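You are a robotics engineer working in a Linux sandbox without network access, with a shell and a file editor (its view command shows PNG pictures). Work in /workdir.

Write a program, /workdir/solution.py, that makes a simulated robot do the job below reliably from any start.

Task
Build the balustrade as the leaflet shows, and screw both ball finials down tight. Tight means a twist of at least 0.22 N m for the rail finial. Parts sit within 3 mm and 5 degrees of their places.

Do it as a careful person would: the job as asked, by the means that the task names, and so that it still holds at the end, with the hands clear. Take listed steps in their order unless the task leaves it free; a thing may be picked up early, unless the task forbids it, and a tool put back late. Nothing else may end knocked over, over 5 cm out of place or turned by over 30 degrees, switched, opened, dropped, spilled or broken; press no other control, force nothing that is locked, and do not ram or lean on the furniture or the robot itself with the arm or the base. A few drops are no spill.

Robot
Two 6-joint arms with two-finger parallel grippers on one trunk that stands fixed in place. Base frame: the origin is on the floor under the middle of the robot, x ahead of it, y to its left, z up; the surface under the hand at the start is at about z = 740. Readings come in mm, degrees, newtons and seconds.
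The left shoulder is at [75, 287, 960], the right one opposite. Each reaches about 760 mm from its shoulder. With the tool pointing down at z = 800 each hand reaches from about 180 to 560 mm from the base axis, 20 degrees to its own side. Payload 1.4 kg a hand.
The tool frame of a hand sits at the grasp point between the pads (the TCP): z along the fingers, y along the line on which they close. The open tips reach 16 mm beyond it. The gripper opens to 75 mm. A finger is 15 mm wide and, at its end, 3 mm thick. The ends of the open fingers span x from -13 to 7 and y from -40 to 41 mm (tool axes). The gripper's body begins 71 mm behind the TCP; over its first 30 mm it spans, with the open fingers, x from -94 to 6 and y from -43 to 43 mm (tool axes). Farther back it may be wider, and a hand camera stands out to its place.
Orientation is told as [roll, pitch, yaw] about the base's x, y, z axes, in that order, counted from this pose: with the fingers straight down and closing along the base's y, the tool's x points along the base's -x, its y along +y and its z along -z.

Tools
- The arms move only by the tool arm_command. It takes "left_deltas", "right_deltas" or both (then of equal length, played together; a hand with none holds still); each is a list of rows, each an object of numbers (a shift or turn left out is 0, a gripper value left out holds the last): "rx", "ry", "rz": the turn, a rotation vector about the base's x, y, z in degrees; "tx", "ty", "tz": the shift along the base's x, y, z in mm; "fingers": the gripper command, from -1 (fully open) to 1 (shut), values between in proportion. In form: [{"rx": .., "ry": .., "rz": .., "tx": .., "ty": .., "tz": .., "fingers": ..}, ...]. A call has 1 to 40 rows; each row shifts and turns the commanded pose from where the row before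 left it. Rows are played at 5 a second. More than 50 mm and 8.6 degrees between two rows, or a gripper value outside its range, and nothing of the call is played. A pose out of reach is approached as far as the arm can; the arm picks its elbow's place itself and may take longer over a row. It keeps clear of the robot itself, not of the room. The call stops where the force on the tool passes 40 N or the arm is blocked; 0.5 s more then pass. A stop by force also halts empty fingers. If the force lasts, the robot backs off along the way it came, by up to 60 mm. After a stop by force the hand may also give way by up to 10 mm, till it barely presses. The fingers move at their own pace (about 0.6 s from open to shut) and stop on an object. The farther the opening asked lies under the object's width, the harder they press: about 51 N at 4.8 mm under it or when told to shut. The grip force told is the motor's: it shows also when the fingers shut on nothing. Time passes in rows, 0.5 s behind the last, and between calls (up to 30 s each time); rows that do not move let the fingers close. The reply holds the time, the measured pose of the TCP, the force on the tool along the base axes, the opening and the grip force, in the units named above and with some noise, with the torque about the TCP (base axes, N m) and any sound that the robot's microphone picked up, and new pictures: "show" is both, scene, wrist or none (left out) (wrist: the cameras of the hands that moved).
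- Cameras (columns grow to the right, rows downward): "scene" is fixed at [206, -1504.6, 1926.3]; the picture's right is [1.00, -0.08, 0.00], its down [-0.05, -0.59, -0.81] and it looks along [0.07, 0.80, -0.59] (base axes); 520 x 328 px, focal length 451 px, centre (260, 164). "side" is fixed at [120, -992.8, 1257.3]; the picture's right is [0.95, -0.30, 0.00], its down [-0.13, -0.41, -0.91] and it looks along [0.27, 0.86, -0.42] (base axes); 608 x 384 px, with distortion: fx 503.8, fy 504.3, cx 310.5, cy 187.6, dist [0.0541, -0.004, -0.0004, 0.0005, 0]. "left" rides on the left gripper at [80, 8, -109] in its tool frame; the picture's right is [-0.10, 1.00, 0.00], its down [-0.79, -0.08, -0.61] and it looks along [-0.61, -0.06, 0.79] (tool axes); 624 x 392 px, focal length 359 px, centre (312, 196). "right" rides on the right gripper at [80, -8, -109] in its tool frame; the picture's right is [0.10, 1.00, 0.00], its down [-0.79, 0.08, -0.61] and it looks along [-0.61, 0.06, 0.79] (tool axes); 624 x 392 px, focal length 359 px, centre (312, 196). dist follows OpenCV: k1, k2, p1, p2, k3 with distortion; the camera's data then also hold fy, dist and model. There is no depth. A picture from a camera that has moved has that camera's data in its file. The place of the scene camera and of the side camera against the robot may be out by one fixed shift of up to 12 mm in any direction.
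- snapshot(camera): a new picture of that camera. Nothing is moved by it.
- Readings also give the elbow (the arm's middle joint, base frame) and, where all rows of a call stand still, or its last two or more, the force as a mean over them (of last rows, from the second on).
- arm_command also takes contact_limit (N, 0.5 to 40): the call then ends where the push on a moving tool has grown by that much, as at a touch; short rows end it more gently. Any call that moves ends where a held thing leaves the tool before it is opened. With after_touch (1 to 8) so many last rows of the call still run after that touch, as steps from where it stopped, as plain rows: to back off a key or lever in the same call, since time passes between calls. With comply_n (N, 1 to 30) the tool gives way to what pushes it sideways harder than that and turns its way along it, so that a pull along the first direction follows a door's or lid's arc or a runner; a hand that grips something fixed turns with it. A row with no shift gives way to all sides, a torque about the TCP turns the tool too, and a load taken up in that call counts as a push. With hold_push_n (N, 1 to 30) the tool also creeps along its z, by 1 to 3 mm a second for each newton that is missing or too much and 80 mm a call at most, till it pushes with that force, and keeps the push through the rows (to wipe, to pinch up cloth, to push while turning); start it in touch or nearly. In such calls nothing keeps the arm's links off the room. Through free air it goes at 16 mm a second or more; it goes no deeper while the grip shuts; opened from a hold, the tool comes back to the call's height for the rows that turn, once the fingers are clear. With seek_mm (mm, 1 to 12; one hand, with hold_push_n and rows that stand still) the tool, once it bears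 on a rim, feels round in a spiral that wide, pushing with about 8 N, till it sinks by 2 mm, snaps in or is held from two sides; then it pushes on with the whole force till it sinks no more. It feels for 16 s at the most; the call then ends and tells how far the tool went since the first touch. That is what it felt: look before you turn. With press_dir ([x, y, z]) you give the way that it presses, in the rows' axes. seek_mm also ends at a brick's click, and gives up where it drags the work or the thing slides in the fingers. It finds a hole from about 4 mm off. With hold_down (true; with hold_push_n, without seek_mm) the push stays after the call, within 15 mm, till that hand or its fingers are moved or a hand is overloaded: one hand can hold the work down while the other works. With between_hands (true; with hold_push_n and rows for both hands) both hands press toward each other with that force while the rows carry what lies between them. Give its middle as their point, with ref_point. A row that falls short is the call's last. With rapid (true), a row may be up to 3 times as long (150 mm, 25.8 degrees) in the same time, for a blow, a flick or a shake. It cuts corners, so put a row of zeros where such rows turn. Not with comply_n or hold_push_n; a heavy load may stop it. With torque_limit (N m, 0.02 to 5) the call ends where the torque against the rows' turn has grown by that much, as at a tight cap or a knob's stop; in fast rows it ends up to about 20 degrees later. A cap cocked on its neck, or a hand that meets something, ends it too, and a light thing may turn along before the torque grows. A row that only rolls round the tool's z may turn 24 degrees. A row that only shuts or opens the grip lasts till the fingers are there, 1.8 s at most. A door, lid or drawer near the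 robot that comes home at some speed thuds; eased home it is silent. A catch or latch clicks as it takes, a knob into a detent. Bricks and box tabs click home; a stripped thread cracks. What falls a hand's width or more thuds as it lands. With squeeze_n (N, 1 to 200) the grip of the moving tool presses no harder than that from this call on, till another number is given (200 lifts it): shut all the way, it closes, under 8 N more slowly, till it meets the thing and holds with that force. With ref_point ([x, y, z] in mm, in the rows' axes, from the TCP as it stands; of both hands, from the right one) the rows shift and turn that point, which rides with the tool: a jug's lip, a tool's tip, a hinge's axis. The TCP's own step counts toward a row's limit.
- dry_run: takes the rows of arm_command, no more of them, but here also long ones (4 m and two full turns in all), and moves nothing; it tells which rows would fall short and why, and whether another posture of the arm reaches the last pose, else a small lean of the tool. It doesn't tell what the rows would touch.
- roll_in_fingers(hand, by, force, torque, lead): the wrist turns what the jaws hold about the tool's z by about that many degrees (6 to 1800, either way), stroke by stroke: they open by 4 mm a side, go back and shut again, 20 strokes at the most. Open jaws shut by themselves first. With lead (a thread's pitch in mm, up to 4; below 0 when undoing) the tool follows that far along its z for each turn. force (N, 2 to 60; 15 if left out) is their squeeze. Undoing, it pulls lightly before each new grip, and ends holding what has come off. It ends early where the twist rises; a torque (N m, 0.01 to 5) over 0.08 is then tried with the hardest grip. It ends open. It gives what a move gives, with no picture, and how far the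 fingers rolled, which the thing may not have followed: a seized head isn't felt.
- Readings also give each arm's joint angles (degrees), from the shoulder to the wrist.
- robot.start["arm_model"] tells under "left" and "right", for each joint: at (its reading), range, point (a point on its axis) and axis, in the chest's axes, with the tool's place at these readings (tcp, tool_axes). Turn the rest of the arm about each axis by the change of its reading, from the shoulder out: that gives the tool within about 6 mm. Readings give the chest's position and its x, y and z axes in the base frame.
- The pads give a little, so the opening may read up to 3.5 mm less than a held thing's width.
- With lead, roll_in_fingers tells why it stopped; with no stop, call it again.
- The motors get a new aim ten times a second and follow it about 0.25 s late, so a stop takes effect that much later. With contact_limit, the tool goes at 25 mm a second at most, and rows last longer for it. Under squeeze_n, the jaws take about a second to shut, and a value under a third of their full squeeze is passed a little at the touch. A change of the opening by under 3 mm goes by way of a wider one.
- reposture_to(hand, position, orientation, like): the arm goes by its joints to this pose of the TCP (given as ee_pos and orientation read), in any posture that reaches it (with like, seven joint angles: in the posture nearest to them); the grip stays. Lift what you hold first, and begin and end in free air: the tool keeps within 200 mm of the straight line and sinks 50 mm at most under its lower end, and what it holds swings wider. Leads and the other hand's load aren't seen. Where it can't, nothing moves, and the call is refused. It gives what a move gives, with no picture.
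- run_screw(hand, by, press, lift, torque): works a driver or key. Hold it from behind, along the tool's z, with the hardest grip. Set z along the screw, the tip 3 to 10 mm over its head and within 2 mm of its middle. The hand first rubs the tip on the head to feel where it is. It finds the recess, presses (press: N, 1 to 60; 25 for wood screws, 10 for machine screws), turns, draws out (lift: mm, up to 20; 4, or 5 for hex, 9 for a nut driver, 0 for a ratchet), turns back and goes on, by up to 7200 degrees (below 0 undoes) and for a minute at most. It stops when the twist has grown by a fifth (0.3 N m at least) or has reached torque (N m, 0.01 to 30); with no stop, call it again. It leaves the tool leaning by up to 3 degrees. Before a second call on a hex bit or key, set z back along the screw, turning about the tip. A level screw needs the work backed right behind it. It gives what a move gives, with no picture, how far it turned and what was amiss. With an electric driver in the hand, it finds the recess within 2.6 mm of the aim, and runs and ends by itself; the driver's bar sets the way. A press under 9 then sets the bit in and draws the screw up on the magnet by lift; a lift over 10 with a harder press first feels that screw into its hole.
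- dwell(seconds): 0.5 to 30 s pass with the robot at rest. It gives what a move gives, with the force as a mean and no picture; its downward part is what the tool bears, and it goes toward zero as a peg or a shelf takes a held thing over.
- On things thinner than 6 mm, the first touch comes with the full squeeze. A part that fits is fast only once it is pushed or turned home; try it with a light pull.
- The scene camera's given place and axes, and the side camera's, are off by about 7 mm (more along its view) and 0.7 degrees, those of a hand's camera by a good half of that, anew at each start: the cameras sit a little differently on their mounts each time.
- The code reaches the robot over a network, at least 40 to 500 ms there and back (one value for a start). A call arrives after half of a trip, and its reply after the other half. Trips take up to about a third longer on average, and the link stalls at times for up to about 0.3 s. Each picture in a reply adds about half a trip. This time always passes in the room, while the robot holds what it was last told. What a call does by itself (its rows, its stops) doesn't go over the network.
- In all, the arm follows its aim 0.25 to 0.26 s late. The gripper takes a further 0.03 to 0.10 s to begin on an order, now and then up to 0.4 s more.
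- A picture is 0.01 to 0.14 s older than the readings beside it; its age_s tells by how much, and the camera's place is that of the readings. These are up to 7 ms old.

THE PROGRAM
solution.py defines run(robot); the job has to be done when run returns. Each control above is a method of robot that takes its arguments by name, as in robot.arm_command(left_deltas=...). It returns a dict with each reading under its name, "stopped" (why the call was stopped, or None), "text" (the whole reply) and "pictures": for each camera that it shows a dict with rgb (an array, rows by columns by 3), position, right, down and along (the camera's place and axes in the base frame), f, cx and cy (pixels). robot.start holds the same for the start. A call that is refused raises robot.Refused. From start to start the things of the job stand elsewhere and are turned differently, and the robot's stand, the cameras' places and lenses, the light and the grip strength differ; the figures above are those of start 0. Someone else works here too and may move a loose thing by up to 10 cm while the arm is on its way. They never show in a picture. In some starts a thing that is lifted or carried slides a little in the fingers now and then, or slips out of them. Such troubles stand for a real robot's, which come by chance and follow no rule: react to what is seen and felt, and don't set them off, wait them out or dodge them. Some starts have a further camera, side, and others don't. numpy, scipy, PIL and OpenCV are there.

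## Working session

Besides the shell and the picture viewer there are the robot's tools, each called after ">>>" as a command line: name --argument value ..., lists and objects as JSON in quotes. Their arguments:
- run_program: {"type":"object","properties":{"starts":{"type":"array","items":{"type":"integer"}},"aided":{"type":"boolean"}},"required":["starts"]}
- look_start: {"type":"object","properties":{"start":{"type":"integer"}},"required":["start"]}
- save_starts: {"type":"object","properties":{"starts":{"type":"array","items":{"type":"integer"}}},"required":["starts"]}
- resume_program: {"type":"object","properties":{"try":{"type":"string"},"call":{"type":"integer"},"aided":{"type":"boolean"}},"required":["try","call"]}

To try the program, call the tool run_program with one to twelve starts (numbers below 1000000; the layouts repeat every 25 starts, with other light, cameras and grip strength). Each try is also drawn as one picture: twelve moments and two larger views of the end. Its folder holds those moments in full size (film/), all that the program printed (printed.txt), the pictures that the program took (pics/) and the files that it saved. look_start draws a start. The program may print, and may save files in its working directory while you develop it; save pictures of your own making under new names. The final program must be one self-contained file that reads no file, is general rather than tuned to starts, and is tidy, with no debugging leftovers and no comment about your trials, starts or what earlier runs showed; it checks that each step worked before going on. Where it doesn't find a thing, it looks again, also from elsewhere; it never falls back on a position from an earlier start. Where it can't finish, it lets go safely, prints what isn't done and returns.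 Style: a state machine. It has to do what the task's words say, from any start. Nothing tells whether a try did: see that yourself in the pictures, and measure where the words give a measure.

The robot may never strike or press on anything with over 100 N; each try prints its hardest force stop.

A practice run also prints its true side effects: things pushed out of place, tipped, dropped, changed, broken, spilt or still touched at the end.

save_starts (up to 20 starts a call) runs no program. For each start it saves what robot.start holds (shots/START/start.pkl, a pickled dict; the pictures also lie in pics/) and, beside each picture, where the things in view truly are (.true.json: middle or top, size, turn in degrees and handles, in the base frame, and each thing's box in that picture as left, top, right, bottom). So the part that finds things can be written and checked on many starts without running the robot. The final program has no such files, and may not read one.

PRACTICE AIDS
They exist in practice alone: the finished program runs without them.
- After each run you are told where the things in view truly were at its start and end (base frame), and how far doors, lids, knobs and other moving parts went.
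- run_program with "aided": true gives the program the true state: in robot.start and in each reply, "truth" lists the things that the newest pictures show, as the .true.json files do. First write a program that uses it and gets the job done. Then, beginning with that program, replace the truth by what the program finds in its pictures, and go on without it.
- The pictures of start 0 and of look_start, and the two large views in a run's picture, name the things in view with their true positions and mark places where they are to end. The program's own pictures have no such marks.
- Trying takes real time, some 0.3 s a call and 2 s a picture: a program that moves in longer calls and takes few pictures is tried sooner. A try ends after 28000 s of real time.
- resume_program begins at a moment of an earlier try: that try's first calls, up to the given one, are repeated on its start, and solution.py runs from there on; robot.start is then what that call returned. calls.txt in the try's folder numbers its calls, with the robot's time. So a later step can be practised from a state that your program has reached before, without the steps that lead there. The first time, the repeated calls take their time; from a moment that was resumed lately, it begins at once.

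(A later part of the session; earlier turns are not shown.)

View /workdir/v/a.png

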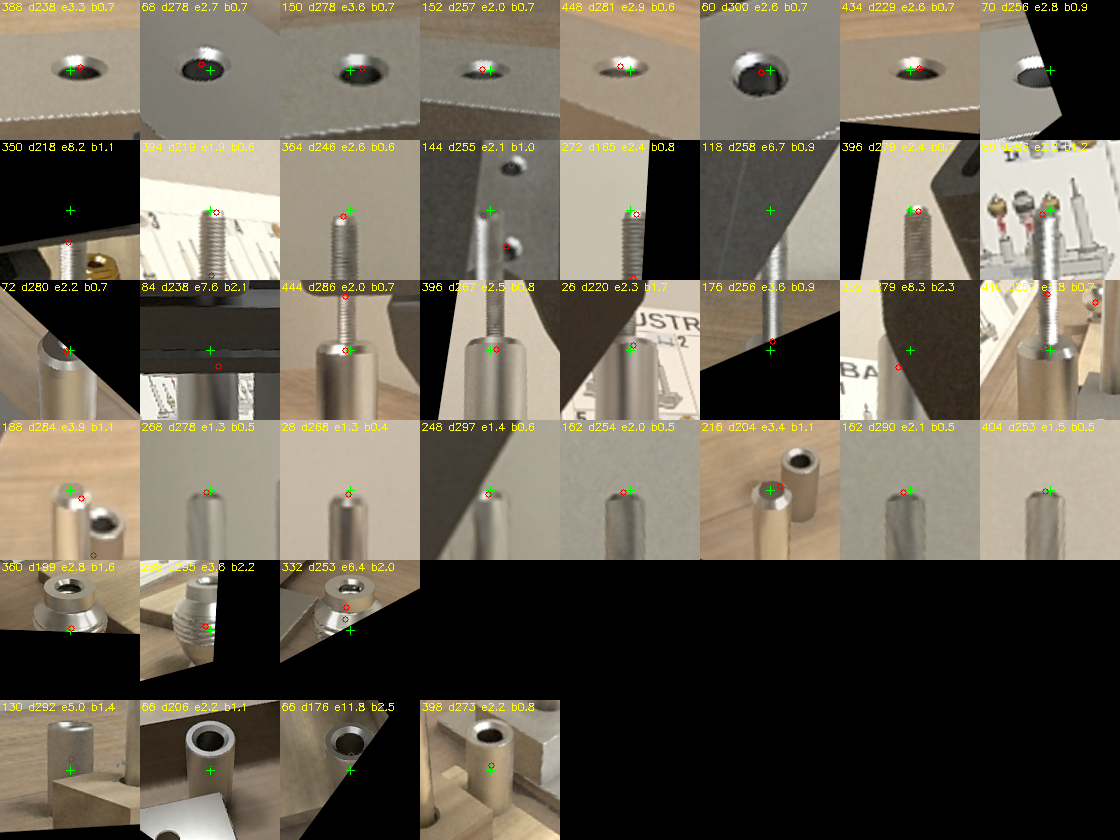

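```bash
cd /workdir; ls; wc -l src/*.py *.py; ps aux | grep python | head
```

```text
crop.py
dev.py
e4.py
e5.py
ev.py
fake.py
furn.py
kin.py
lab
label.py
lib.py
mont.py
net
nn.py
off.py
old
pack.py
patch.py
pics
prof.py
refit.py
rp.py
runs
scene.py
shots
solution.py
src
start0
t.py
train.py
v
   112 src/10_geometry.py
   142 src/20_kinematics.py
   203 src/30_arm.py
   112 src/40_parts.py
   168 src/50_eye.py
   310 src/60_chart.py
    28 crop.py
    28 dev.py
    56 e4.py
    39 e5.py
    20 ev.py
    22 fake.py
    45 furn.py
    36 kin.py
   132 label.py
     6 lib.py
    12 mont.py
   150 nn.py
   141 off.py
    10 pack.py
    32 patch.py
    30 prof.py
    11 refit.py
    47 rp.py
    41 scene.py
   511 solution.py
     6 t.py
    35 train.py
  2485 total
agent     5395  0.0  0.0   4320  2636 ?        S    01:12   0:00 grep python
```

```bash
cd /workdir; cat src/10_geometry.py src/20_kinematics.py src/30_arm.py
```

```text
import base64
import lzma
from dataclasses import dataclass, field

import cv2
import numpy as np
from scipy import ndimage
from scipy.optimize import least_squares
from scipy.spatial import cKDTree
from scipy.spatial.transform import Rotation

cv2.setNumThreads(1)


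class Trouble(Exception):
    """A step did not work; the state machine decides what to do next."""


# ---------------------------------------------------------------- geometry

EX, EY, UP = np.eye(3)
FLAT = EX + EY
TABLE_Z, BOARD_Z = 740.0, 755.0
TOOL_DOWN = np.diag([-1.0, 1.0, -1.0])


def norm(v):
    return np.linalg.norm(v, axis=-1)


def unit(v):
    return v / np.maximum(norm(v), 1e-9)[..., None]


def angle_between(a, b):
    return np.degrees(np.arccos(np.clip(np.sum(unit(a) * unit(b), -1), -1, 1)))


def heading(v):
    return np.degrees(np.arctan2(v[..., 1], v[..., 0]))


def turn(vector):
    return Rotation.from_rotvec(np.radians(vector)).as_matrix()


def turn_vector(matrix):
    return np.degrees(Rotation.from_matrix(matrix).as_rotvec())


def about(axis, degrees):
    """Turns about coordinate axis 0, 1 or 2, for any array of angles."""
    c, s = np.cos(np.radians(degrees)), np.sin(np.radians(degrees))
    i, j = (axis + 1) % 3, (axis + 2) % 3
    matrix = np.zeros(np.shape(degrees) + (3, 3))
    matrix[..., axis, axis] = 1
    matrix[..., i, i] = matrix[..., j, j] = c
    matrix[..., j, i], matrix[..., i, j] = s, -s
    return matrix


def apply(matrix, v):
    return (matrix @ np.asarray(v, float)[..., None])[..., 0]


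def inverse(matrix):
    return np.swapaxes(matrix, -1, -2)


def upright_on(axis):
    """The smallest turn that takes the vertical to this axis."""
    across = np.cross(UP, axis)
    return turn(angle_between(UP, axis) * (unit(across) if norm(across) > 1e-6 else EX))


def tool_axes(azimuth, lean):
    """Fingers down, leaning so that they point ahead along the azimuth."""
    return about(2, azimuth) @ about(1, -np.asarray(lean, float)) @ TOOL_DOWN


@dataclass
class Solid:
    """A box whose upright edges are rounded; a cylinder where the radius fills it."""
    centre: np.ndarray
    half: tuple
    radius: float = 0.0
    axes: np.ndarray = field(default_factory=lambda: np.eye(3))

    def distance(self, points):
        d = np.abs((points - self.centre) @ self.axes) - self.half
        x, y, z = d[..., 0] + self.radius, d[..., 1] + self.radius, d[..., 2]
        side = np.hypot(np.maximum(x, 0), np.maximum(y, 0)) + np.minimum(np.maximum(x, y), 0) - self.radius
        return np.hypot(np.maximum(side, 0), np.maximum(z, 0)) + np.minimum(np.maximum(side, z), 0)


def cylinder(centre, radius, height, axis=UP):
    return Solid(np.asarray(centre, float), (radius, radius, height / 2), radius, upright_on(axis))


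def clearance(balls, solids, enough=60.0):
    """Least distance to the solids for each set of balls (x, y, z, radius); capped at `enough`."""
    least = np.full(len(balls), enough)
    low, high = (balls[..., :3] - balls[..., 3:]).min(1), (balls[..., :3] + balls[..., 3:]).max(1)
    for solid in solids:
        reach = np.abs(solid.axes) @ solid.half + enough
        near = ((solid.centre + reach > low) & (solid.centre - reach < high)).all(1)
        if near.any():
            some = balls[near]
            least[near] = np.minimum(least[near], (solid.distance(some[..., :3]) - some[..., 3]).min(1))
    return least


# ---------------------------------------------------------------- the arms' build

SIDES = {"left": 1, "right": -1}
JOINT_AXES = (2, 1, 1, 1, 0, 2)
LINKS = np.array([[20, 0, 0], [0, 0, 264], [245, 0, 60], [0, 0, -74], [0, 0, 0], [-44, 0, -166.3]])
JOINT_LOW = np.array([-148.0, -88, -58, -178, -88, -118])
JOINT_HIGH = np.array([148.0, 118, 85, -2, 88, 118])
FRICTION = np.array([0.35, 0.8, 0.95, 0.9, 1.05, 1.03])    # degrees by which a moving joint trails its command
SAG = np.array([0, 0, 0.3, -0.1, 0.08, 0])
LASH = np.array([-0.15, -0.05, -0.03, -0.06, -0.16, -0.2])
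STIFFNESS = np.array([1.4, 1.4, 1.4, 0.175, 0.175, 0.175])  # N m per degree
CAMERA_AXES = Rotation.from_matrix([[-0.0974, -0.787, -0.6093], [0.9953, -0.0772, -0.0595],
                                    [-0.0002, -0.6121, 0.7908]]).as_matrix()
CAMERA_PLACE = np.array([80.0, 7.9, -109.9])
FULL_GAP = 75.0
TRUEST_POSE = np.array([0.0, 30, -7, -23, 0, 0])            # where the tool's place is read without error

# Balls (x, y, z, radius) that fill a hand, in tool axes; a finger's y counts from its inner face.
FINGER_BALLS = np.array(
    [[x, thick / 2, z, max(thick / 2, 2.5)]
     for z, back, thick, count in [(13.5, -2, 3, 2), (8, -7, 4, 3), (1, -13, 5, 3), (-7, -17, 6, 3), (-16, -22, 8, 3),
                                   (-28, -30, 13, 3), (-42, -46, 19, 3), (-58, -94, 24, 5)]
     for x in np.linspace(back + max(thick / 2, 2.5), 7.5 - max(thick / 2, 2.5), count)])
PALM_BALLS = np.array(
    [[x, y, -78, 12] for x in (-84, -64, -44, -24, -4) for y in (-33, -11, 11, 33)]
    + [[-44, 0, z, 31] for z in (-105, -135, -165)] + [[-78, 0, -98, 20]]
    + [[x, x / 11, -123, 8] for x in (-5, 10, 25, 40, 55)] + [[87, 8, -121, 21]], float)
ROBOT_BODY = [Solid(np.array([-20.0, 0, 862]), (175, 425, 38)), cylinder([-120, 0, 1300], 45, 800),
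              cylinder([60, 300, 950], 55, 130), cylinder([60, -300, 950], 55, 130)]


class Build:
    """One arm's kinematics, with the errors of its joint readings, its camera's mount and its stand."""

    # joint offsets, camera shift and turn, stand shift and turn, joint flex per N m
    USUAL = np.r_[0, 0.05, 0.1, 0, 0, 0.5, np.zeros(10), -0.9, 0, 0, 0.04, 0.08, 0.37, 0.62, 0]
    SPREAD = np.r_[0.45, 0.35, 0.3, 2.7, 1.6, 2, 3, 2.2, 4, 0.3, 0.3, 0.3, 0.8, 0.8, 0.6, 0.15, 0.3, 1e-3,
                   1e-3, 0.01, 0.02, 0.08, 0.08, 1e-3]

    def __init__(self, side, errors=USUAL):
        self.side, self.errors = side, errors
        mirror = np.diag([1.0, side, 1.0])
        self.camera_place = mirror @ CAMERA_PLACE + errors[6:9]
        self.camera_axes = mirror @ CAMERA_AXES @ np.diag([side, 1.0, 1.0]) @ turn(errors[9:12])
        self.root, self.root_axes = np.array([60.0, 300.0 * side, 960.0]), np.eye(3)
        ideal = self.chain(TRUEST_POSE)[0][6]
        self.root_axes = turn(errors[15:18])
        self.root = self.root + ideal - self.tool(TRUEST_POSE)[0] + errors[12:15]

    def chain(self, angles):
        """Places and axes of the six joints and of the tool, for true joint angles."""
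        place, axes = np.broadcast_to(self.root, angles.shape[:-1] + (3,)), self.root_axes
        places, frames = [place], []
        for j in range(6):
            axes = axes @ about(JOINT_AXES[j], angles[..., j])
            place = place + axes @ LINKS[j]
            places.append(place)
            frames.append(axes)
        return places, frames + [axes @ TOOL_DOWN]

    def misreading(self, joints, way=0.0):
        """True minus read joint angles: a fixed offset, bending under the arm's weight, and backlash."""
        places, frames = self.chain(joints)
        weights = [((places[1] + places[2]) / 2, 1.47), ((places[2] + places[3]) / 2, 0.98),
                   ((places[3] + places[4]) / 2, 0.47), (places[4] - 20 * frames[4][..., 2], 0.4),
                   (places[6] + frames[6] @ [-44, 0, -100], 0.7)]
        torque = np.zeros(joints.shape)
        for j in range(1, 5):
            lever = sum(mass * (place - places[j]) for place, mass in weights[j - 1:])
            axis = frames[j][..., JOINT_AXES[j]]
            torque[..., j] = 9.81e-3 * (lever[..., 0] * axis[..., 1] - lever[..., 1] * axis[..., 0])
        return self.errors[:6] + self.errors[18:] * torque + LASH * way

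    def tool(self, joints, way=0.0):
        places, frames = self.chain(joints + self.misreading(joints, way))
        return places[6], frames[6]

    def camera(self, joints, way=0.0):
        place, axes = self.tool(joints, way)
        return place + axes @ self.camera_place, axes @ self.camera_axes

    def slopes(self, joints):
        """How the tool and the camera shift (mm) and turn (degrees) with each of the errors."""
        builds = [self] + [Build(self.side, self.errors + nudge) for nudge in 1e-3 * np.eye(len(self.errors))]
        place, axes = map(np.array, zip(*[build.tool(joints) for build in builds]))
        eye = place + apply(axes, [build.camera_place for build in builds])
        eye_axes = axes @ [build.camera_axes for build in builds]
        return [1e3 * np.c_[p[1:] - p[0], turn_vector(a[1:] @ a[0].T)].T for p, a in ((place, axes), (eye, eye_axes))]

    def solve(self, place, axes):
        """The joint readings that put the tool at a pose; NaN where it is out of reach."""
        wrist = (place - 44 * axes[..., 0] - 166.3 * axes[..., 2] - self.root) @ self.root_axes
        yaw = heading(wrist)
        m = about(2, -yaw) @ self.root_axes.T @ axes @ TOOL_DOWN
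        pitch = np.arctan2(m[..., 0, 2], m[..., 2, 2])
        out = np.hypot(wrist[..., 0], wrist[..., 1]) - 20 + 74 * np.sin(pitch)
        up = wrist[..., 2] + 74 * np.cos(pitch)
        span, upper, fore = np.hypot(out, up), 264.0, np.hypot(245, 60)
        with np.errstate(invalid="ignore"):
            shoulder = np.arctan2(out, up) - np.arccos((upper ** 2 + span ** 2 - fore ** 2) / (2 * upper * span))
            elbow = np.arccos((span ** 2 - upper ** 2 - fore ** 2) / (2 * upper * fore)) - np.arctan2(245, 60)
        angles = np.degrees(np.stack([np.radians(yaw), shoulder, elbow, pitch - shoulder - elbow,
                                      np.arcsin(np.clip(-m[..., 1, 2], -1, 1)),
                                      np.arctan2(m[..., 1, 0], m[..., 1, 1])], -1))
        return angles - self.misreading(angles)

    def jacobian(self, joints):
        """Tool motion (m and rad) per radian of each joint."""
        places, frames = self.chain(joints)
        axes = np.array([frames[j][:, JOINT_AXES[j]] for j in range(6)])
        return np.vstack([np.cross(axes, places[6] - np.array(places[:6])).T / 1000, axes.T])

    def balls(self, joints, gap, load=()):
        """Balls that fill the hand, its load and the arm, for each row of joints; the fingers come first."""
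        places, frames = self.chain(joints + self.misreading(joints))
        finger = FINGER_BALLS + [0, gap / 2, 0, 0]
        hand = np.vstack([finger, finger * [1, -1, 1, 1], PALM_BALLS * [1, self.side, 1, 1], np.reshape(load, (-1, 4))])
        arm = [(places[4] + 55 * frames[3][..., 0], 38), (places[4] + 30 * frames[3][..., 2], 36), (places[3], 40)]
        arm += [(places[3] + share * (places[2] - places[3]), 38) for share in (0.2, 0.4, 0.6, 0.8, 1.0)]
        centres = np.concatenate([places[6][:, None] + hand[:, :3] @ inverse(frames[6]),
                                  np.stack([centre for centre, _ in arm], 1)], 1)
        radii = np.r_[hand[:, 3], [radius for _, radius in arm]]
        return np.concatenate([centres, np.broadcast_to(radii[:, None], centres.shape[:2] + (1,))], -1)


def joint_room(joints):
    """Degrees to the nearest end of a joint's range; negative out of reach."""
    return np.nan_to_num(np.minimum(joints - JOINT_LOW, JOINT_HIGH - joints).min(-1), nan=-99.0)


IDEAL = {name: Build(side, np.zeros(24)) for name, side in SIDES.items()}


def read_joints(reply, name):
    """Joint readings in this program's convention, sharpened by the finer reading of the tool's place."""
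    q, side = reply[name + "_joint angles"], SIDES[name]
    joints = np.array([-side * q[0], q[1], q[3] - 90, q[4] - 90, side * (q[5] - 90), side * q[6]])
    jacobian = IDEAL[name].jacobian(joints)[:3] * np.radians(1000)
    miss = reply[name + "_ee_pos"] - IDEAL[name].tool(joints)[0]
    return joints + jacobian.T @ np.linalg.solve(jacobian @ jacobian.T + 9 * np.eye(3), miss)


# ---------------------------------------------------------------- moving an arm

RANDOM = np.random.default_rng(0)
OPEN, SHUT = -1.0, 1.0


@dataclass(eq=False)
class View:
    """A hand camera's picture, with the joint readings it was taken at."""
    arm: "Arm"
    rgb: np.ndarray
    focal: float
    joints: np.ndarray
    way: np.ndarray
    surfaces: np.ndarray = None
    slopes: dict = None

    def camera(self):
        return self.arm.build.camera(self.joints, self.way)

    def lens(self):
        rows, columns = self.rgb.shape[:2]
        return np.array([[self.focal, 0, (columns - 1) / 2], [0, self.focal, (rows - 1) / 2], [0, 0, 1]])

    def shows(self, ray, margin):
        """Whether a direction in the camera's axes lies in the picture, by this many pixels."""
        return (np.abs(ray[:2]) * self.focal < (self.lens()[:2, 2] - margin) * ray[2]).all()

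    def surfaces_at(self, points):
        """The share of each kind of surface where these points appear; nil outside the picture."""
        place, axes = self.camera()
        seen = ((points - place) @ axes).reshape(-1, 3)
        spots = 2 * SHEET_FOCAL * seen[:, :2] / np.maximum(norm(seen) + seen[:, 2], 1e-3)[:, None]
        column, row = np.clip(np.floor((spots + np.array(SHEET[::-1]) / 2) / 4), 0, np.array(SHEET[::-1]) // 4 - 1).astype(int).T
        inside = (np.abs(seen[:, :2]) * self.focal < self.lens()[:2, 2] * seen[:, 2:]).all(1)
        return (self.surfaces[row, column] * (inside / np.float32(255))[:, None]).reshape(points.shape[:-1] + (-1,))


class Arm:
    """Plans in joint space, and leads the soft joints by as much as their friction holds them back."""

    def __init__(self, robot, name):
        self.robot, self.name, self.build = robot, name, Build(SIDES[name])
        self.other = None
        self.load = np.zeros((0, 4))
        self.way, self.trim = np.zeros(6), np.zeros(6)
        self.note(robot.start)
        self.command, self.goal = self.joints.copy(), self.joints.copy()

    def note(self, reply):
        self.joints, self.gap = read_joints(reply, self.name), reply[self.name + "_finger_gap"]
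        return reply

    def leaning(self):
        """The side of its backlash on which each joint rests."""
        return np.clip((self.command - self.joints) / 0.5, -1, 1)

    def pose(self):
        return self.build.tool(self.joints, self.leaning())

    def aimed_pose(self):
        return self.build.tool(self.goal)

    def picture(self):
        shot = self.play([self.command], show="wrist")["pictures"][self.name]
        return View(self, shot["rgb"], shot["f"], self.joints, self.leaning())

    def anchor(self):
        """Commands the pose the arm is in, after a call that left the commanded pose unknown."""
        place, axes = IDEAL[self.name].tool(self.joints)
        self.command, self.goal, self.trim = self.joints.copy(), self.joints.copy(), np.zeros(6)
        try:
            self.note(self.robot.reposture_to(
                hand=self.name, position=place.tolist(),
                orientation=Rotation.from_matrix(axes @ TOOL_DOWN).as_euler("xyz", degrees=True).tolist()))
        except self.robot.Refused:
            pass

    def play(self, commands, fingers=None, rest=0, **options):
        """Sends joint commands as rows of tool motion."""
        path = np.vstack([self.command, commands])
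        places, axes = IDEAL[self.name].tool(path)
        counts = 1 + np.maximum(norm(np.diff(places, axis=0)) / 46, norm(turn_vector(axes[1:] @ inverse(axes[:-1]))) / 8)
        path = np.vstack([path[0]] + [np.linspace(a, b, int(n) + 1)[1:] for a, b, n in zip(path, path[1:], counts)])
        path = np.vstack([path] + [path[-1]] * rest)
        places, axes = IDEAL[self.name].tool(path)
        steps = np.c_[np.diff(places, axis=0), turn_vector(axes[1:] @ inverse(axes[:-1]))]
        rows = [dict(zip(("tx", "ty", "tz", "rx", "ry", "rz"), step)) for step in steps.tolist()]
        if fingers is not None:
            rows[0]["fingers"] = float(fingers)
        for first in range(0, len(rows), 40):
            reply = self.note(self.robot.arm_command(**{self.name + "_deltas": rows[first:first + 40]}, **options))
            self.command = path[min(first + 40, len(rows))]
            if reply["stopped"] or "out of reach" in reply["text"]:
                self.anchor()
                raise Trouble(f"the {self.name} arm was held up: {reply['stopped'] or 'out of reach'}")
        return reply

    def follow(self, goals, push=None, **options):
        """Takes the joints through these readings; `push` is a force (N) for the tool to press with."""
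        if joint_room(goals).min() < -2:
            raise Trouble(f"the {self.name} arm cannot go that way")
        extra = 0 if push is None else self.build.jacobian(self.goal)[:3].T @ push / STIFFNESS
        commands = []
        for goal in goals:
            self.way = np.where(np.abs(goal - self.goal) > 0.03, np.sign(goal - self.goal), self.way)
            self.goal = goal
            commands.append(goal + FRICTION * self.way - SAG + self.trim + extra)
        return self.play(np.clip(commands, JOINT_LOW - [0, 0, 6, 0, 0, 0], JOINT_HIGH), **options)

    def slide(self, place, axes=None, step=12.0, **options):
        """A straight move of the tool, `step` mm a row."""
        start, start_axes = self.aimed_pose()
        twist = np.zeros(3) if axes is None else turn_vector(axes @ start_axes.T)
        shares = np.linspace(0, 1, 2 + int(max(norm(place - start) / step, norm(twist) / 4)))[1:, None]
        return self.follow(self.build.solve(start + shares * (place - start), turn(shares * twist) @ start_axes), **options)

    def settle(self, place, axes, back, tolerance=0.8, tries=5):
        """Comes in from `back` again and again, with the command trimmed each time, until the tool rests on the spot."""
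        goal = self.build.solve(place, axes)
        run_up = goal - self.build.solve(place + back, axes)
        way = np.where(run_up < 0, -1.0, 1.0)
        swing = way * np.maximum(0.8 - np.abs(run_up), 0)
        path = (goal - np.outer([1, 1, 1, 0.75, 0.5, 0.25, 0.1, 0], run_up)
                - np.outer([0, 1, 1, 0.5, 0, 0, 0, 0], swing))
        along = unit(back)
        for attempt in range(tries):
            self.follow(path, rest=1)
            miss = self.pose()[0] - place
            if norm(miss - miss @ along * along) < tolerance and abs(miss @ along) < 2 * tolerance:
                break
            if attempt + 1 < tries:
                self.trim = np.clip(self.trim + (0.9 if attempt == 0 else 0.6) * self.shortfall(), -4, 4)
        return miss

    def shortfall(self):
        return self.goal - self.joints - LASH * self.leaning()

    def grip(self, fingers, **options):
        self.play([self.command], fingers=fingers, **options)
        return self.gap

    def open_to(self, gap):
        return self.grip(np.clip(1 - 2 * gap / FULL_GAP, OPEN, SHUT))

    def room(self, joints, solids, gap=None, load=None):
        """Clearance of the arm from the solids, the robot's body and the other arm, for each row of joints."""
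        balls = self.build.balls(joints, self.gap if gap is None else gap, self.load if load is None else load)
        least = clearance(balls, solids + ROBOT_BODY)
        theirs = self.other.build.balls(self.other.joints[None], self.other.gap, self.other.load)[0]
        near = np.flatnonzero((norm(balls[:, -8:, None, :3] - theirs[-8:, :3]).min((1, 2)) < 520))
        for size in np.unique(np.ceil(theirs[:, 3] / 14)) if len(near) else ():
            group = theirs[np.ceil(theirs[:, 3] / 14) == size]
            apart = cKDTree(group[:, :3]).query(balls[near, :, :3], distance_upper_bound=150)[0]
            least[near] = np.minimum(least[near], (apart - balls[near, :, 3]).min(1) - group[:, 3].max() - 5)
        return least

    def travel(self, goal, solids, margin=25.0, **options):
        """Moves through free air to a goal in joint space, along the shortest clear curve of many tried."""
        start, count = self.goal, 900
        s = np.linspace(0, 1, 41)[:, None]
        weights = np.c_[(1 - s) ** 3, 3 * s * (1 - s) ** 2, 3 * s * s * (1 - s), s ** 3]
        bend = (RANDOM.normal(size=(count, 1, 6)) + 0.7 * RANDOM.normal(size=(count, 2, 6))) * [14, 18, 18, 22, 18, 24]
        bend = (bend + [0, -14, -16, 10, 0, 0]) * np.linspace(0, 1.8, count)[:, None, None]
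        shares = RANDOM.uniform([-0.1, 0.5], [0.5, 1.1], (count, 2))[..., None]
        shares[0, :, 0] = 1 / 3, 2 / 3
        inner = np.clip(start + shares * (goal - start) + bend, JOINT_LOW + 2, JOINT_HIGH - 2)
        curves = weights @ np.concatenate([np.tile(start, (count, 1, 1)), inner, np.tile(goal, (count, 1, 1))], 1)
        ends = self.room(np.array([start, goal]), solids) - 1
        for batch in np.split(curves, [1, 10] + list(range(40, count, 60))):
            places = self.build.chain(batch)[0][6]
            gone = np.c_[np.zeros(len(batch)), np.cumsum(norm(np.diff(places, axis=1)), axis=1)]
            needed = np.minimum(margin, np.minimum(ends[0] + 0.25 * gone, ends[1] + 0.25 * (gone[:, -1:] - gone)))
            clear = (self.room(batch.reshape(-1, 6), solids).reshape(gone.shape) >= needed).all(1)
            if clear.any():
                return self.run_along(batch[np.argmin(np.where(clear, gone[:, -1], np.inf))], **options)
        raise Trouble(f"the {self.name} arm finds no clear way")

    def run_along(self, curve, speed=1.0, **options):
        places, axes = self.build.tool(curve)
        rows = np.max([norm(np.diff(places, axis=0)) / 36, norm(turn_vector(axes[1:] @ inverse(axes[:-1]))) / 6.5,
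                       np.abs(np.diff(curve, axis=0)).max(1) / 7], axis=0) / speed
        rows *= 1 + np.maximum(-38 - curve[1:, 2], 0) / 14     # a stretched elbow magnifies the force reading
        rows = np.r_[0, np.cumsum(rows + 1e-6)]
        t = np.linspace(0, 1, int(1.2 * rows[-1]) + 3)[1:]
        eased = (0.6 * t + 0.4 * t * t * (3 - 2 * t)) * rows[-1]
        self.trim = np.zeros(6)
        return self.follow(np.column_stack([np.interp(eased, rows, joint) for joint in curve.T]), **options)

    def viewpoints(self, target, distances, spots, solids, margin=25.0):
        """Clear poses from which the camera has the target at one of these spots (tangents off its axis)."""
        radial = heading(target - self.build.root)
        azimuth, lean, distance, spot = (grid.ravel() for grid in np.meshgrid(
            radial + np.arange(-100, 101, 12.5), np.arange(-20, 71, 10), distances, np.arange(len(spots))))
        axes = tool_axes(azimuth, lean)
        sight = apply(axes @ self.build.camera_axes, unit(np.c_[spots, np.ones(len(spots))])[spot])
        eye = target - sight * distance[:, None]
        joints = self.build.solve(eye - axes @ self.build.camera_place, axes)
        keep = np.flatnonzero(joint_room(joints) > 5)
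        keep = keep[self.room(joints[keep], solids) > margin]
        return joints[keep], eye[keep]
```

```bash
cd /workdir; cat src/40_parts.py src/50_eye.py
```

```text
# ---------------------------------------------------------------- the parts and their seats

@dataclass(frozen=True)
class Shape:
    count: int
    radius: float       # half the width at which it is gripped
    height: float
    holds: tuple        # heights over its middle at which the fingers may take it
    reversible: bool    # fits either way up


SHAPES = {
    "cover": Shape(2, 25.0, 18, (-0.5,), False),
    "rod": Shape(3, 6.0, 164, (-30, -15, 0, 20, 45), True),
    "sleeve": Shape(2, 11.5, 46, (0, 12), True),
    "cup": Shape(1, 19.0, 30, (-5, -2), False),
    "urn": Shape(1, 23.0, 62, (4.5,), False),
    "bead": Shape(2, 19.5, 33, (0,), True),
    "rail": Shape(1, 18.0, 18, (1,), False),
    "collar": Shape(2, 17.5, 12, (2.5,), True),
    "finial": Shape(2, 17.7, 46, (5.3,), False),
}
ROUND_KINDS = ("cover", "sleeve", "cup", "bead", "urn", "collar", "finial")
POST_X, HOLE_X, RAIL_LENGTH = 125.0, 62.5, 304.0
BEAM_TOP, ROD_TOP, SHOULDER, STUD_TOP = 40.0, 176.0, 167.0, 209.0    # over the table
BASE_FEATURES = ([("hole", np.array([x, 0, BEAM_TOP])) for x in (-HOLE_X, 0, HOLE_X)]
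                 + [(kind, np.array([x, 0, z])) for kind, z in (("shoulder", SHOULDER), ("stud", STUD_TOP))
                    for x in (-POST_X, POST_X)])


@dataclass(eq=False)
class Seat:
    """A part's place on the base: how far along it, and the heights of the part's middle and of the way in."""
    step: int
    kind: str
    x: float
    z: float
    mouth: float
    filled: bool = False


def leaflet_seats():
    posts, outer = (-POST_X, POST_X), (-HOLE_X, HOLE_X)
    return ([Seat(2, "cover", x, 49, STUD_TOP) for x in posts]
            + [Seat(3, "rod", x, ROD_TOP - 82, BEAM_TOP) for x in (0, *outer)]
            + [Seat(4, "cup", 0, 55, ROD_TOP)] + [Seat(4, "sleeve", x, 63, ROD_TOP) for x in outer]
            + [Seat(5, "urn", 0, 101, ROD_TOP)] + [Seat(5, "bead", x, 102.5, ROD_TOP) for x in outer]
            + [Seat(6, "rail", 0, 176, STUD_TOP)]
            + [Seat(7, "collar", x, 191, STUD_TOP) for x in posts]
            + [Seat(8, "finial", x, 220, STUD_TOP) for x in posts])


@dataclass(eq=False)
class Part:
    """A part at a pose: z runs along its bore, and x along the rail."""
    kind: str
    centre: np.ndarray
    axes: np.ndarray
    marks: tuple = ()

    @property
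    def shape(self):
        return SHAPES[self.kind]

    @property
    def tilt(self):
        return angle_between(self.axes[:, 2], UP)

    def solid(self):
        shape = self.shape
        if self.kind == "rail":
            return Solid(self.centre, (RAIL_LENGTH / 2, shape.radius, shape.height / 2), 0, self.axes)
        return Solid(self.centre, (shape.radius, shape.radius, shape.height / 2), shape.radius, self.axes)

    def balls(self):
        """Balls that roughly fill it."""
        shape = self.shape
        if self.kind == "rail":
            inside, radius = [[x, y, 0] for x in np.linspace(-143, 143, 14) for y in (-9, 9)], 11
        elif shape.height > 1.5 * shape.radius:
            radius, end = shape.radius, max(shape.height / 2 - shape.radius, 0)
            inside = np.outer(np.linspace(-end, end, 2 + int(end / 7)), UP)
        else:
            radius = shape.height / 2
            inside = about(2, np.arange(0, 360, 45)) @ [shape.radius - radius, 0, 0]
        return np.c_[self.centre + inside @ self.axes.T, np.full(len(inside), radius)]


@dataclass
class Base:
    """The balustrade's base, standing at x, y and turned by yaw."""
    pose: np.ndarray

    @property
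    def axes(self):
        return about(2, self.pose[2])

    def point(self, x, z):
        return np.r_[self.pose[:2], TABLE_Z] + self.axes @ [x, 0, z]

    def seated(self, seat):
        return Part(seat.kind, self.point(seat.x, seat.z), self.axes)

    def footing(self):
        return ([Solid(self.point(0, 24), (158, 27, 16), 0, self.axes)]
                + [Solid(self.point(x, 4), (32, 65, 4), 0, self.axes) for x in (-POST_X, POST_X)])

    def posts(self):
        return [cylinder(self.point(x, top / 2), radius, top)
                for x in (-POST_X, POST_X) for radius, top in ((12, SHOULDER), (4.5, STUD_TOP))]


# ---------------------------------------------------------------- finding things in a picture

SURFACES = ("other", "table", "board", "rest", "holder", "leaflet", "frame")
# What can be sighted, with the half size (mm) to which its crop is scaled. A tip is a rod's end, an eye a rail's hole.
SPANS = {"cover": 26, "sleeve": 25, "cup": 24, "bead": 21, "urn": 31, "collar": 19, "finial": 24,
         "tip": 15, "stud": 14, "shoulder": 20, "hole": 14, "eye": 21}
SHEET, SHEET_FOCAL = (368, 544), 359.4     # the finder sees each picture in stereographic projection


@dataclass(eq=False)
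class Sighting:
    """A round part's middle, or a feature of a rod, the base or the rail, in the camera's axes."""
    kind: str
    ray: np.ndarray
    distance: float
    blur: float         # likely error, as a share of the thing's span
    axis: np.ndarray
    sense: float        # how surely the axis points to the part's top
    quality: float


def fold(x, n=2):
    count, rows, columns, _ = x.shape
    return x.reshape(count, rows // n, n, columns // n, n, -1).swapaxes(2, 3).reshape(count, rows // n, columns // n, -1)


def unfold(x):
    count, rows, columns, _ = x.shape
    return x.reshape(count, rows, columns, 2, 2, -1).swapaxes(2, 3).reshape(count, 2 * rows, 2 * columns, -1)


def encode(pictures, n):
    """Log brightness and coarser hue, in cells of n x n pixels."""
    light = np.log(pictures + np.float32(12)) - np.float32(4.5)
    grey = fold(light @ np.full((3, 1), 1 / 3, np.float32), n)
    hue = fold(light) @ np.tile(np.float32([[2.5, -3], [0, 6], [-2.5, -3]]) / 4, (4, 1)) - np.float32([0.8, 0])
    return np.concatenate([3 * grey - 2.3 * grey.mean(3, keepdims=True), fold(hue, n // 2)], 3)


def softmax(x):
    odds = np.exp(x - x.max(-1, keepdims=True))
    return odds / odds.sum(-1, keepdims=True)


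def sheet_grid(step):
    rows, columns = (np.arange((step - 1) / 2, size, step) - (size - 1) / 2 for size in SHEET)
    return np.stack(np.meshgrid(columns, rows), -1)


def sheet_rays(spots):
    spots = spots / (2 * SHEET_FOCAL)
    return unit(np.concatenate([2 * spots, 1 - np.sum(spots ** 2, -1, keepdims=True)], -1))


class Net:
    def __init__(self, name):
        self.layers = unpack_weights(name)

    def layer(self, name, x, stretch=1):
        weights, bias = self.layers[name]
        if len(weights) == 1:
            return x @ weights[0] + bias
        _, rows, columns, _ = x.shape
        x = np.pad(x, ((0, 0), (stretch, stretch), (stretch, stretch), (0, 0)))
        return sum((x[:, tap // 3 * stretch:, tap % 3 * stretch:][:, :rows, :columns] @ weights[tap]
                    for tap in range(9)), bias)

    def rectified(self, name, x, stretch=1):
        return self.layer(name, np.maximum(x, 0), stretch)

    def block(self, name, x, stretch=1):
        return x + self.rectified(name + "2", self.rectified(name + "1", x, stretch), stretch)


class Finder(Net):
    """For each cell of 4 x 4 pixels: what it shows, and the middle and size of the thing that it belongs to."""

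    def __call__(self, picture):
        fine = self.block("a", self.layer("stem", encode(picture[None], 4)))
        middle = self.block("b", self.layer("down1", fold(fine)))
        coarse = self.block("d", self.block("c", self.layer("down2", fold(middle))), 2)
        middle = self.block("e", middle + unfold(self.layer("up2", coarse)))
        answer = self.layer("out", self.block("f", fine + unfold(self.layer("up1", middle))))[0]
        return softmax(answer[..., :13]), 16 * answer[..., 13:15], 24 * np.exp(answer[..., 15])


class Gauge(Net):
    """For each crop of 48 x 48 pixels: kind, shift of the middle, blur, size and axis of the thing in it."""

    def __call__(self, crops):
        x = self.rectified("a", self.layer("stem", encode(crops, 2)))
        x = self.block("c", self.layer("down2", fold(self.block("b", self.rectified("down1", fold(x))))))
        x = self.block("d", self.layer("gather", fold(self.rectified("down3", fold(x)), 3)))
        x = self.layer("out", x)[:, 0, 0]
        return (softmax(x[:, :13]), 0.2 * x[:, 13:15], 0.05 * np.exp(np.clip(x[:, 15], -2, 3)), 0.2 * x[:, 16],
                0.5 * x[:, 17:23][:, [[0, 3, 4], [3, 1, 5], [4, 5, 2]]], 0.5 * x[:, 23:26])


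class Eye:
    """The finder proposes things; the gauge homes in on each, in crops that stand upright."""

    def __init__(self):
        self.finder, self.gauge = Finder("finder"), Gauge("gauge")
        rays = sheet_rays(sheet_grid(1))
        self.tangents = (rays[..., :2] / rays[..., 2:]).astype(np.float32)

    def candidates(self, view):
        """Rays and angular sizes of likely things. The view keeps the map of surfaces."""
        source = self.tangents * np.float32(view.focal) + view.lens()[:2, 2].astype(np.float32)
        odds, shifts, sizes = self.finder(cv2.remap(view.rgb, source, None, cv2.INTER_LINEAR))
        view.surfaces = (255 * odds[..., :len(SURFACES)]).astype(np.uint8)
        shares = odds[..., len(SURFACES):].sum(2)
        voters = shares > 0.3
        spots, sizes, shares = (sheet_grid(4) + shifts)[voters], sizes[voters], shares[voters]
        groups, found = cKDTree(spots).query_ball_point(spots, 2 + 0.35 * sizes), []
        free = np.ones(len(spots), bool)
        for first in np.argsort([-shares[group].sum() for group in groups]):
            group = groups[first]
            if free[first] and shares[group].sum() > 1 + sizes[first] ** 2 / 400:
                spot, size = np.average(spots[group], 0, shares[group]), np.median(sizes[group])
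                free &= norm(spots - spot) > 0.7 * size
                ray = sheet_rays(spot)
                found.append((ray, size * (1 + ray[2]) / (2 * SHEET_FOCAL)))
        return found[:40]

    def measure(self, view, rays, sizes, up, mirror):
        """One pass of the gauge; all that it tells is turned into the camera's axes."""
        right = unit(np.cross(1e-4 * EX - up, rays))
        frames = np.stack([mirror * right, np.cross(rays, right), rays], 2)
        crops = []
        for frame, pitch in zip(frames, sizes / 34):
            warp = view.lens() @ frame @ [[pitch, 0, -47.5 * pitch], [0, pitch, -47.5 * pitch], [0, 0, 1]]
            crop = cv2.warpPerspective(view.rgb, warp, (96, 96), flags=cv2.WARP_INVERSE_MAP | cv2.INTER_LINEAR)
            crops.append(cv2.GaussianBlur(cv2.resize(crop, (48, 48), interpolation=cv2.INTER_AREA), (3, 3), 0.4))
        odds, shifts, blurs, growth, spreads, tops = self.gauge(np.array(crops))
        rays = unit(apply(frames, np.c_[shifts * sizes[:, None], np.ones(len(rays))]))
        return rays, sizes * np.exp(np.clip(growth, -0.5, 0.5)), odds, blurs, frames @ spreads @ inverse(frames), apply(frames, tops)

    def read(self, view, up, expected=()):
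        """The sightings in a view; `expected` adds candidates where things are thought to be."""
        candidates = self.candidates(view) + list(expected)
        if not candidates:
            return []
        rays, sizes = map(np.array, zip(*candidates))
        for mirror in (1, -1):
            rays, sizes, odds, *_ = self.measure(view, rays, sizes, up, mirror)
            keep = []
            for i in np.argsort(odds[:, 0]):
                if odds[i, 0] < 0.9 and all(norm(rays[keep] - rays[i]) > 0.15 * sizes[i]):
                    keep.append(i)
            if not keep:
                return []
            rays, sizes = rays[keep], sizes[keep]
        passes = [self.measure(view, rays, sizes, up, mirror) for mirror in (1, -1)]
        found = []
        for before, ray, size, odds, blur, spread, top in zip(rays, *(np.mean(pair, 0) for pair in zip(*passes))):
            kind = list(SPANS)[odds[1:].argmax()]
            blur = np.hypot(blur, norm(ray - before) / size / 2)
            axis = np.linalg.eigh(spread)[1][:, 2]
            quality = odds[1:].max() * min(1.0, 0.07 / blur) * min(1.0, size * view.focal / 12)
            found.append(Sighting(kind, unit(ray), SPANS[kind] / size, blur,
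                                  axis * np.copysign(1, axis @ top), abs(axis @ top), quality))
        found.sort(key=lambda sighting: -sighting.quality)
        return [s for i, s in enumerate(found) if s.quality > 0.3 and view.shows(s.ray, -5) and not any(
            norm(s.ray - better.ray) * s.distance < (0.6 if better.kind == s.kind else 0.2) * SPANS[s.kind]
            for better in found[:i])]
```

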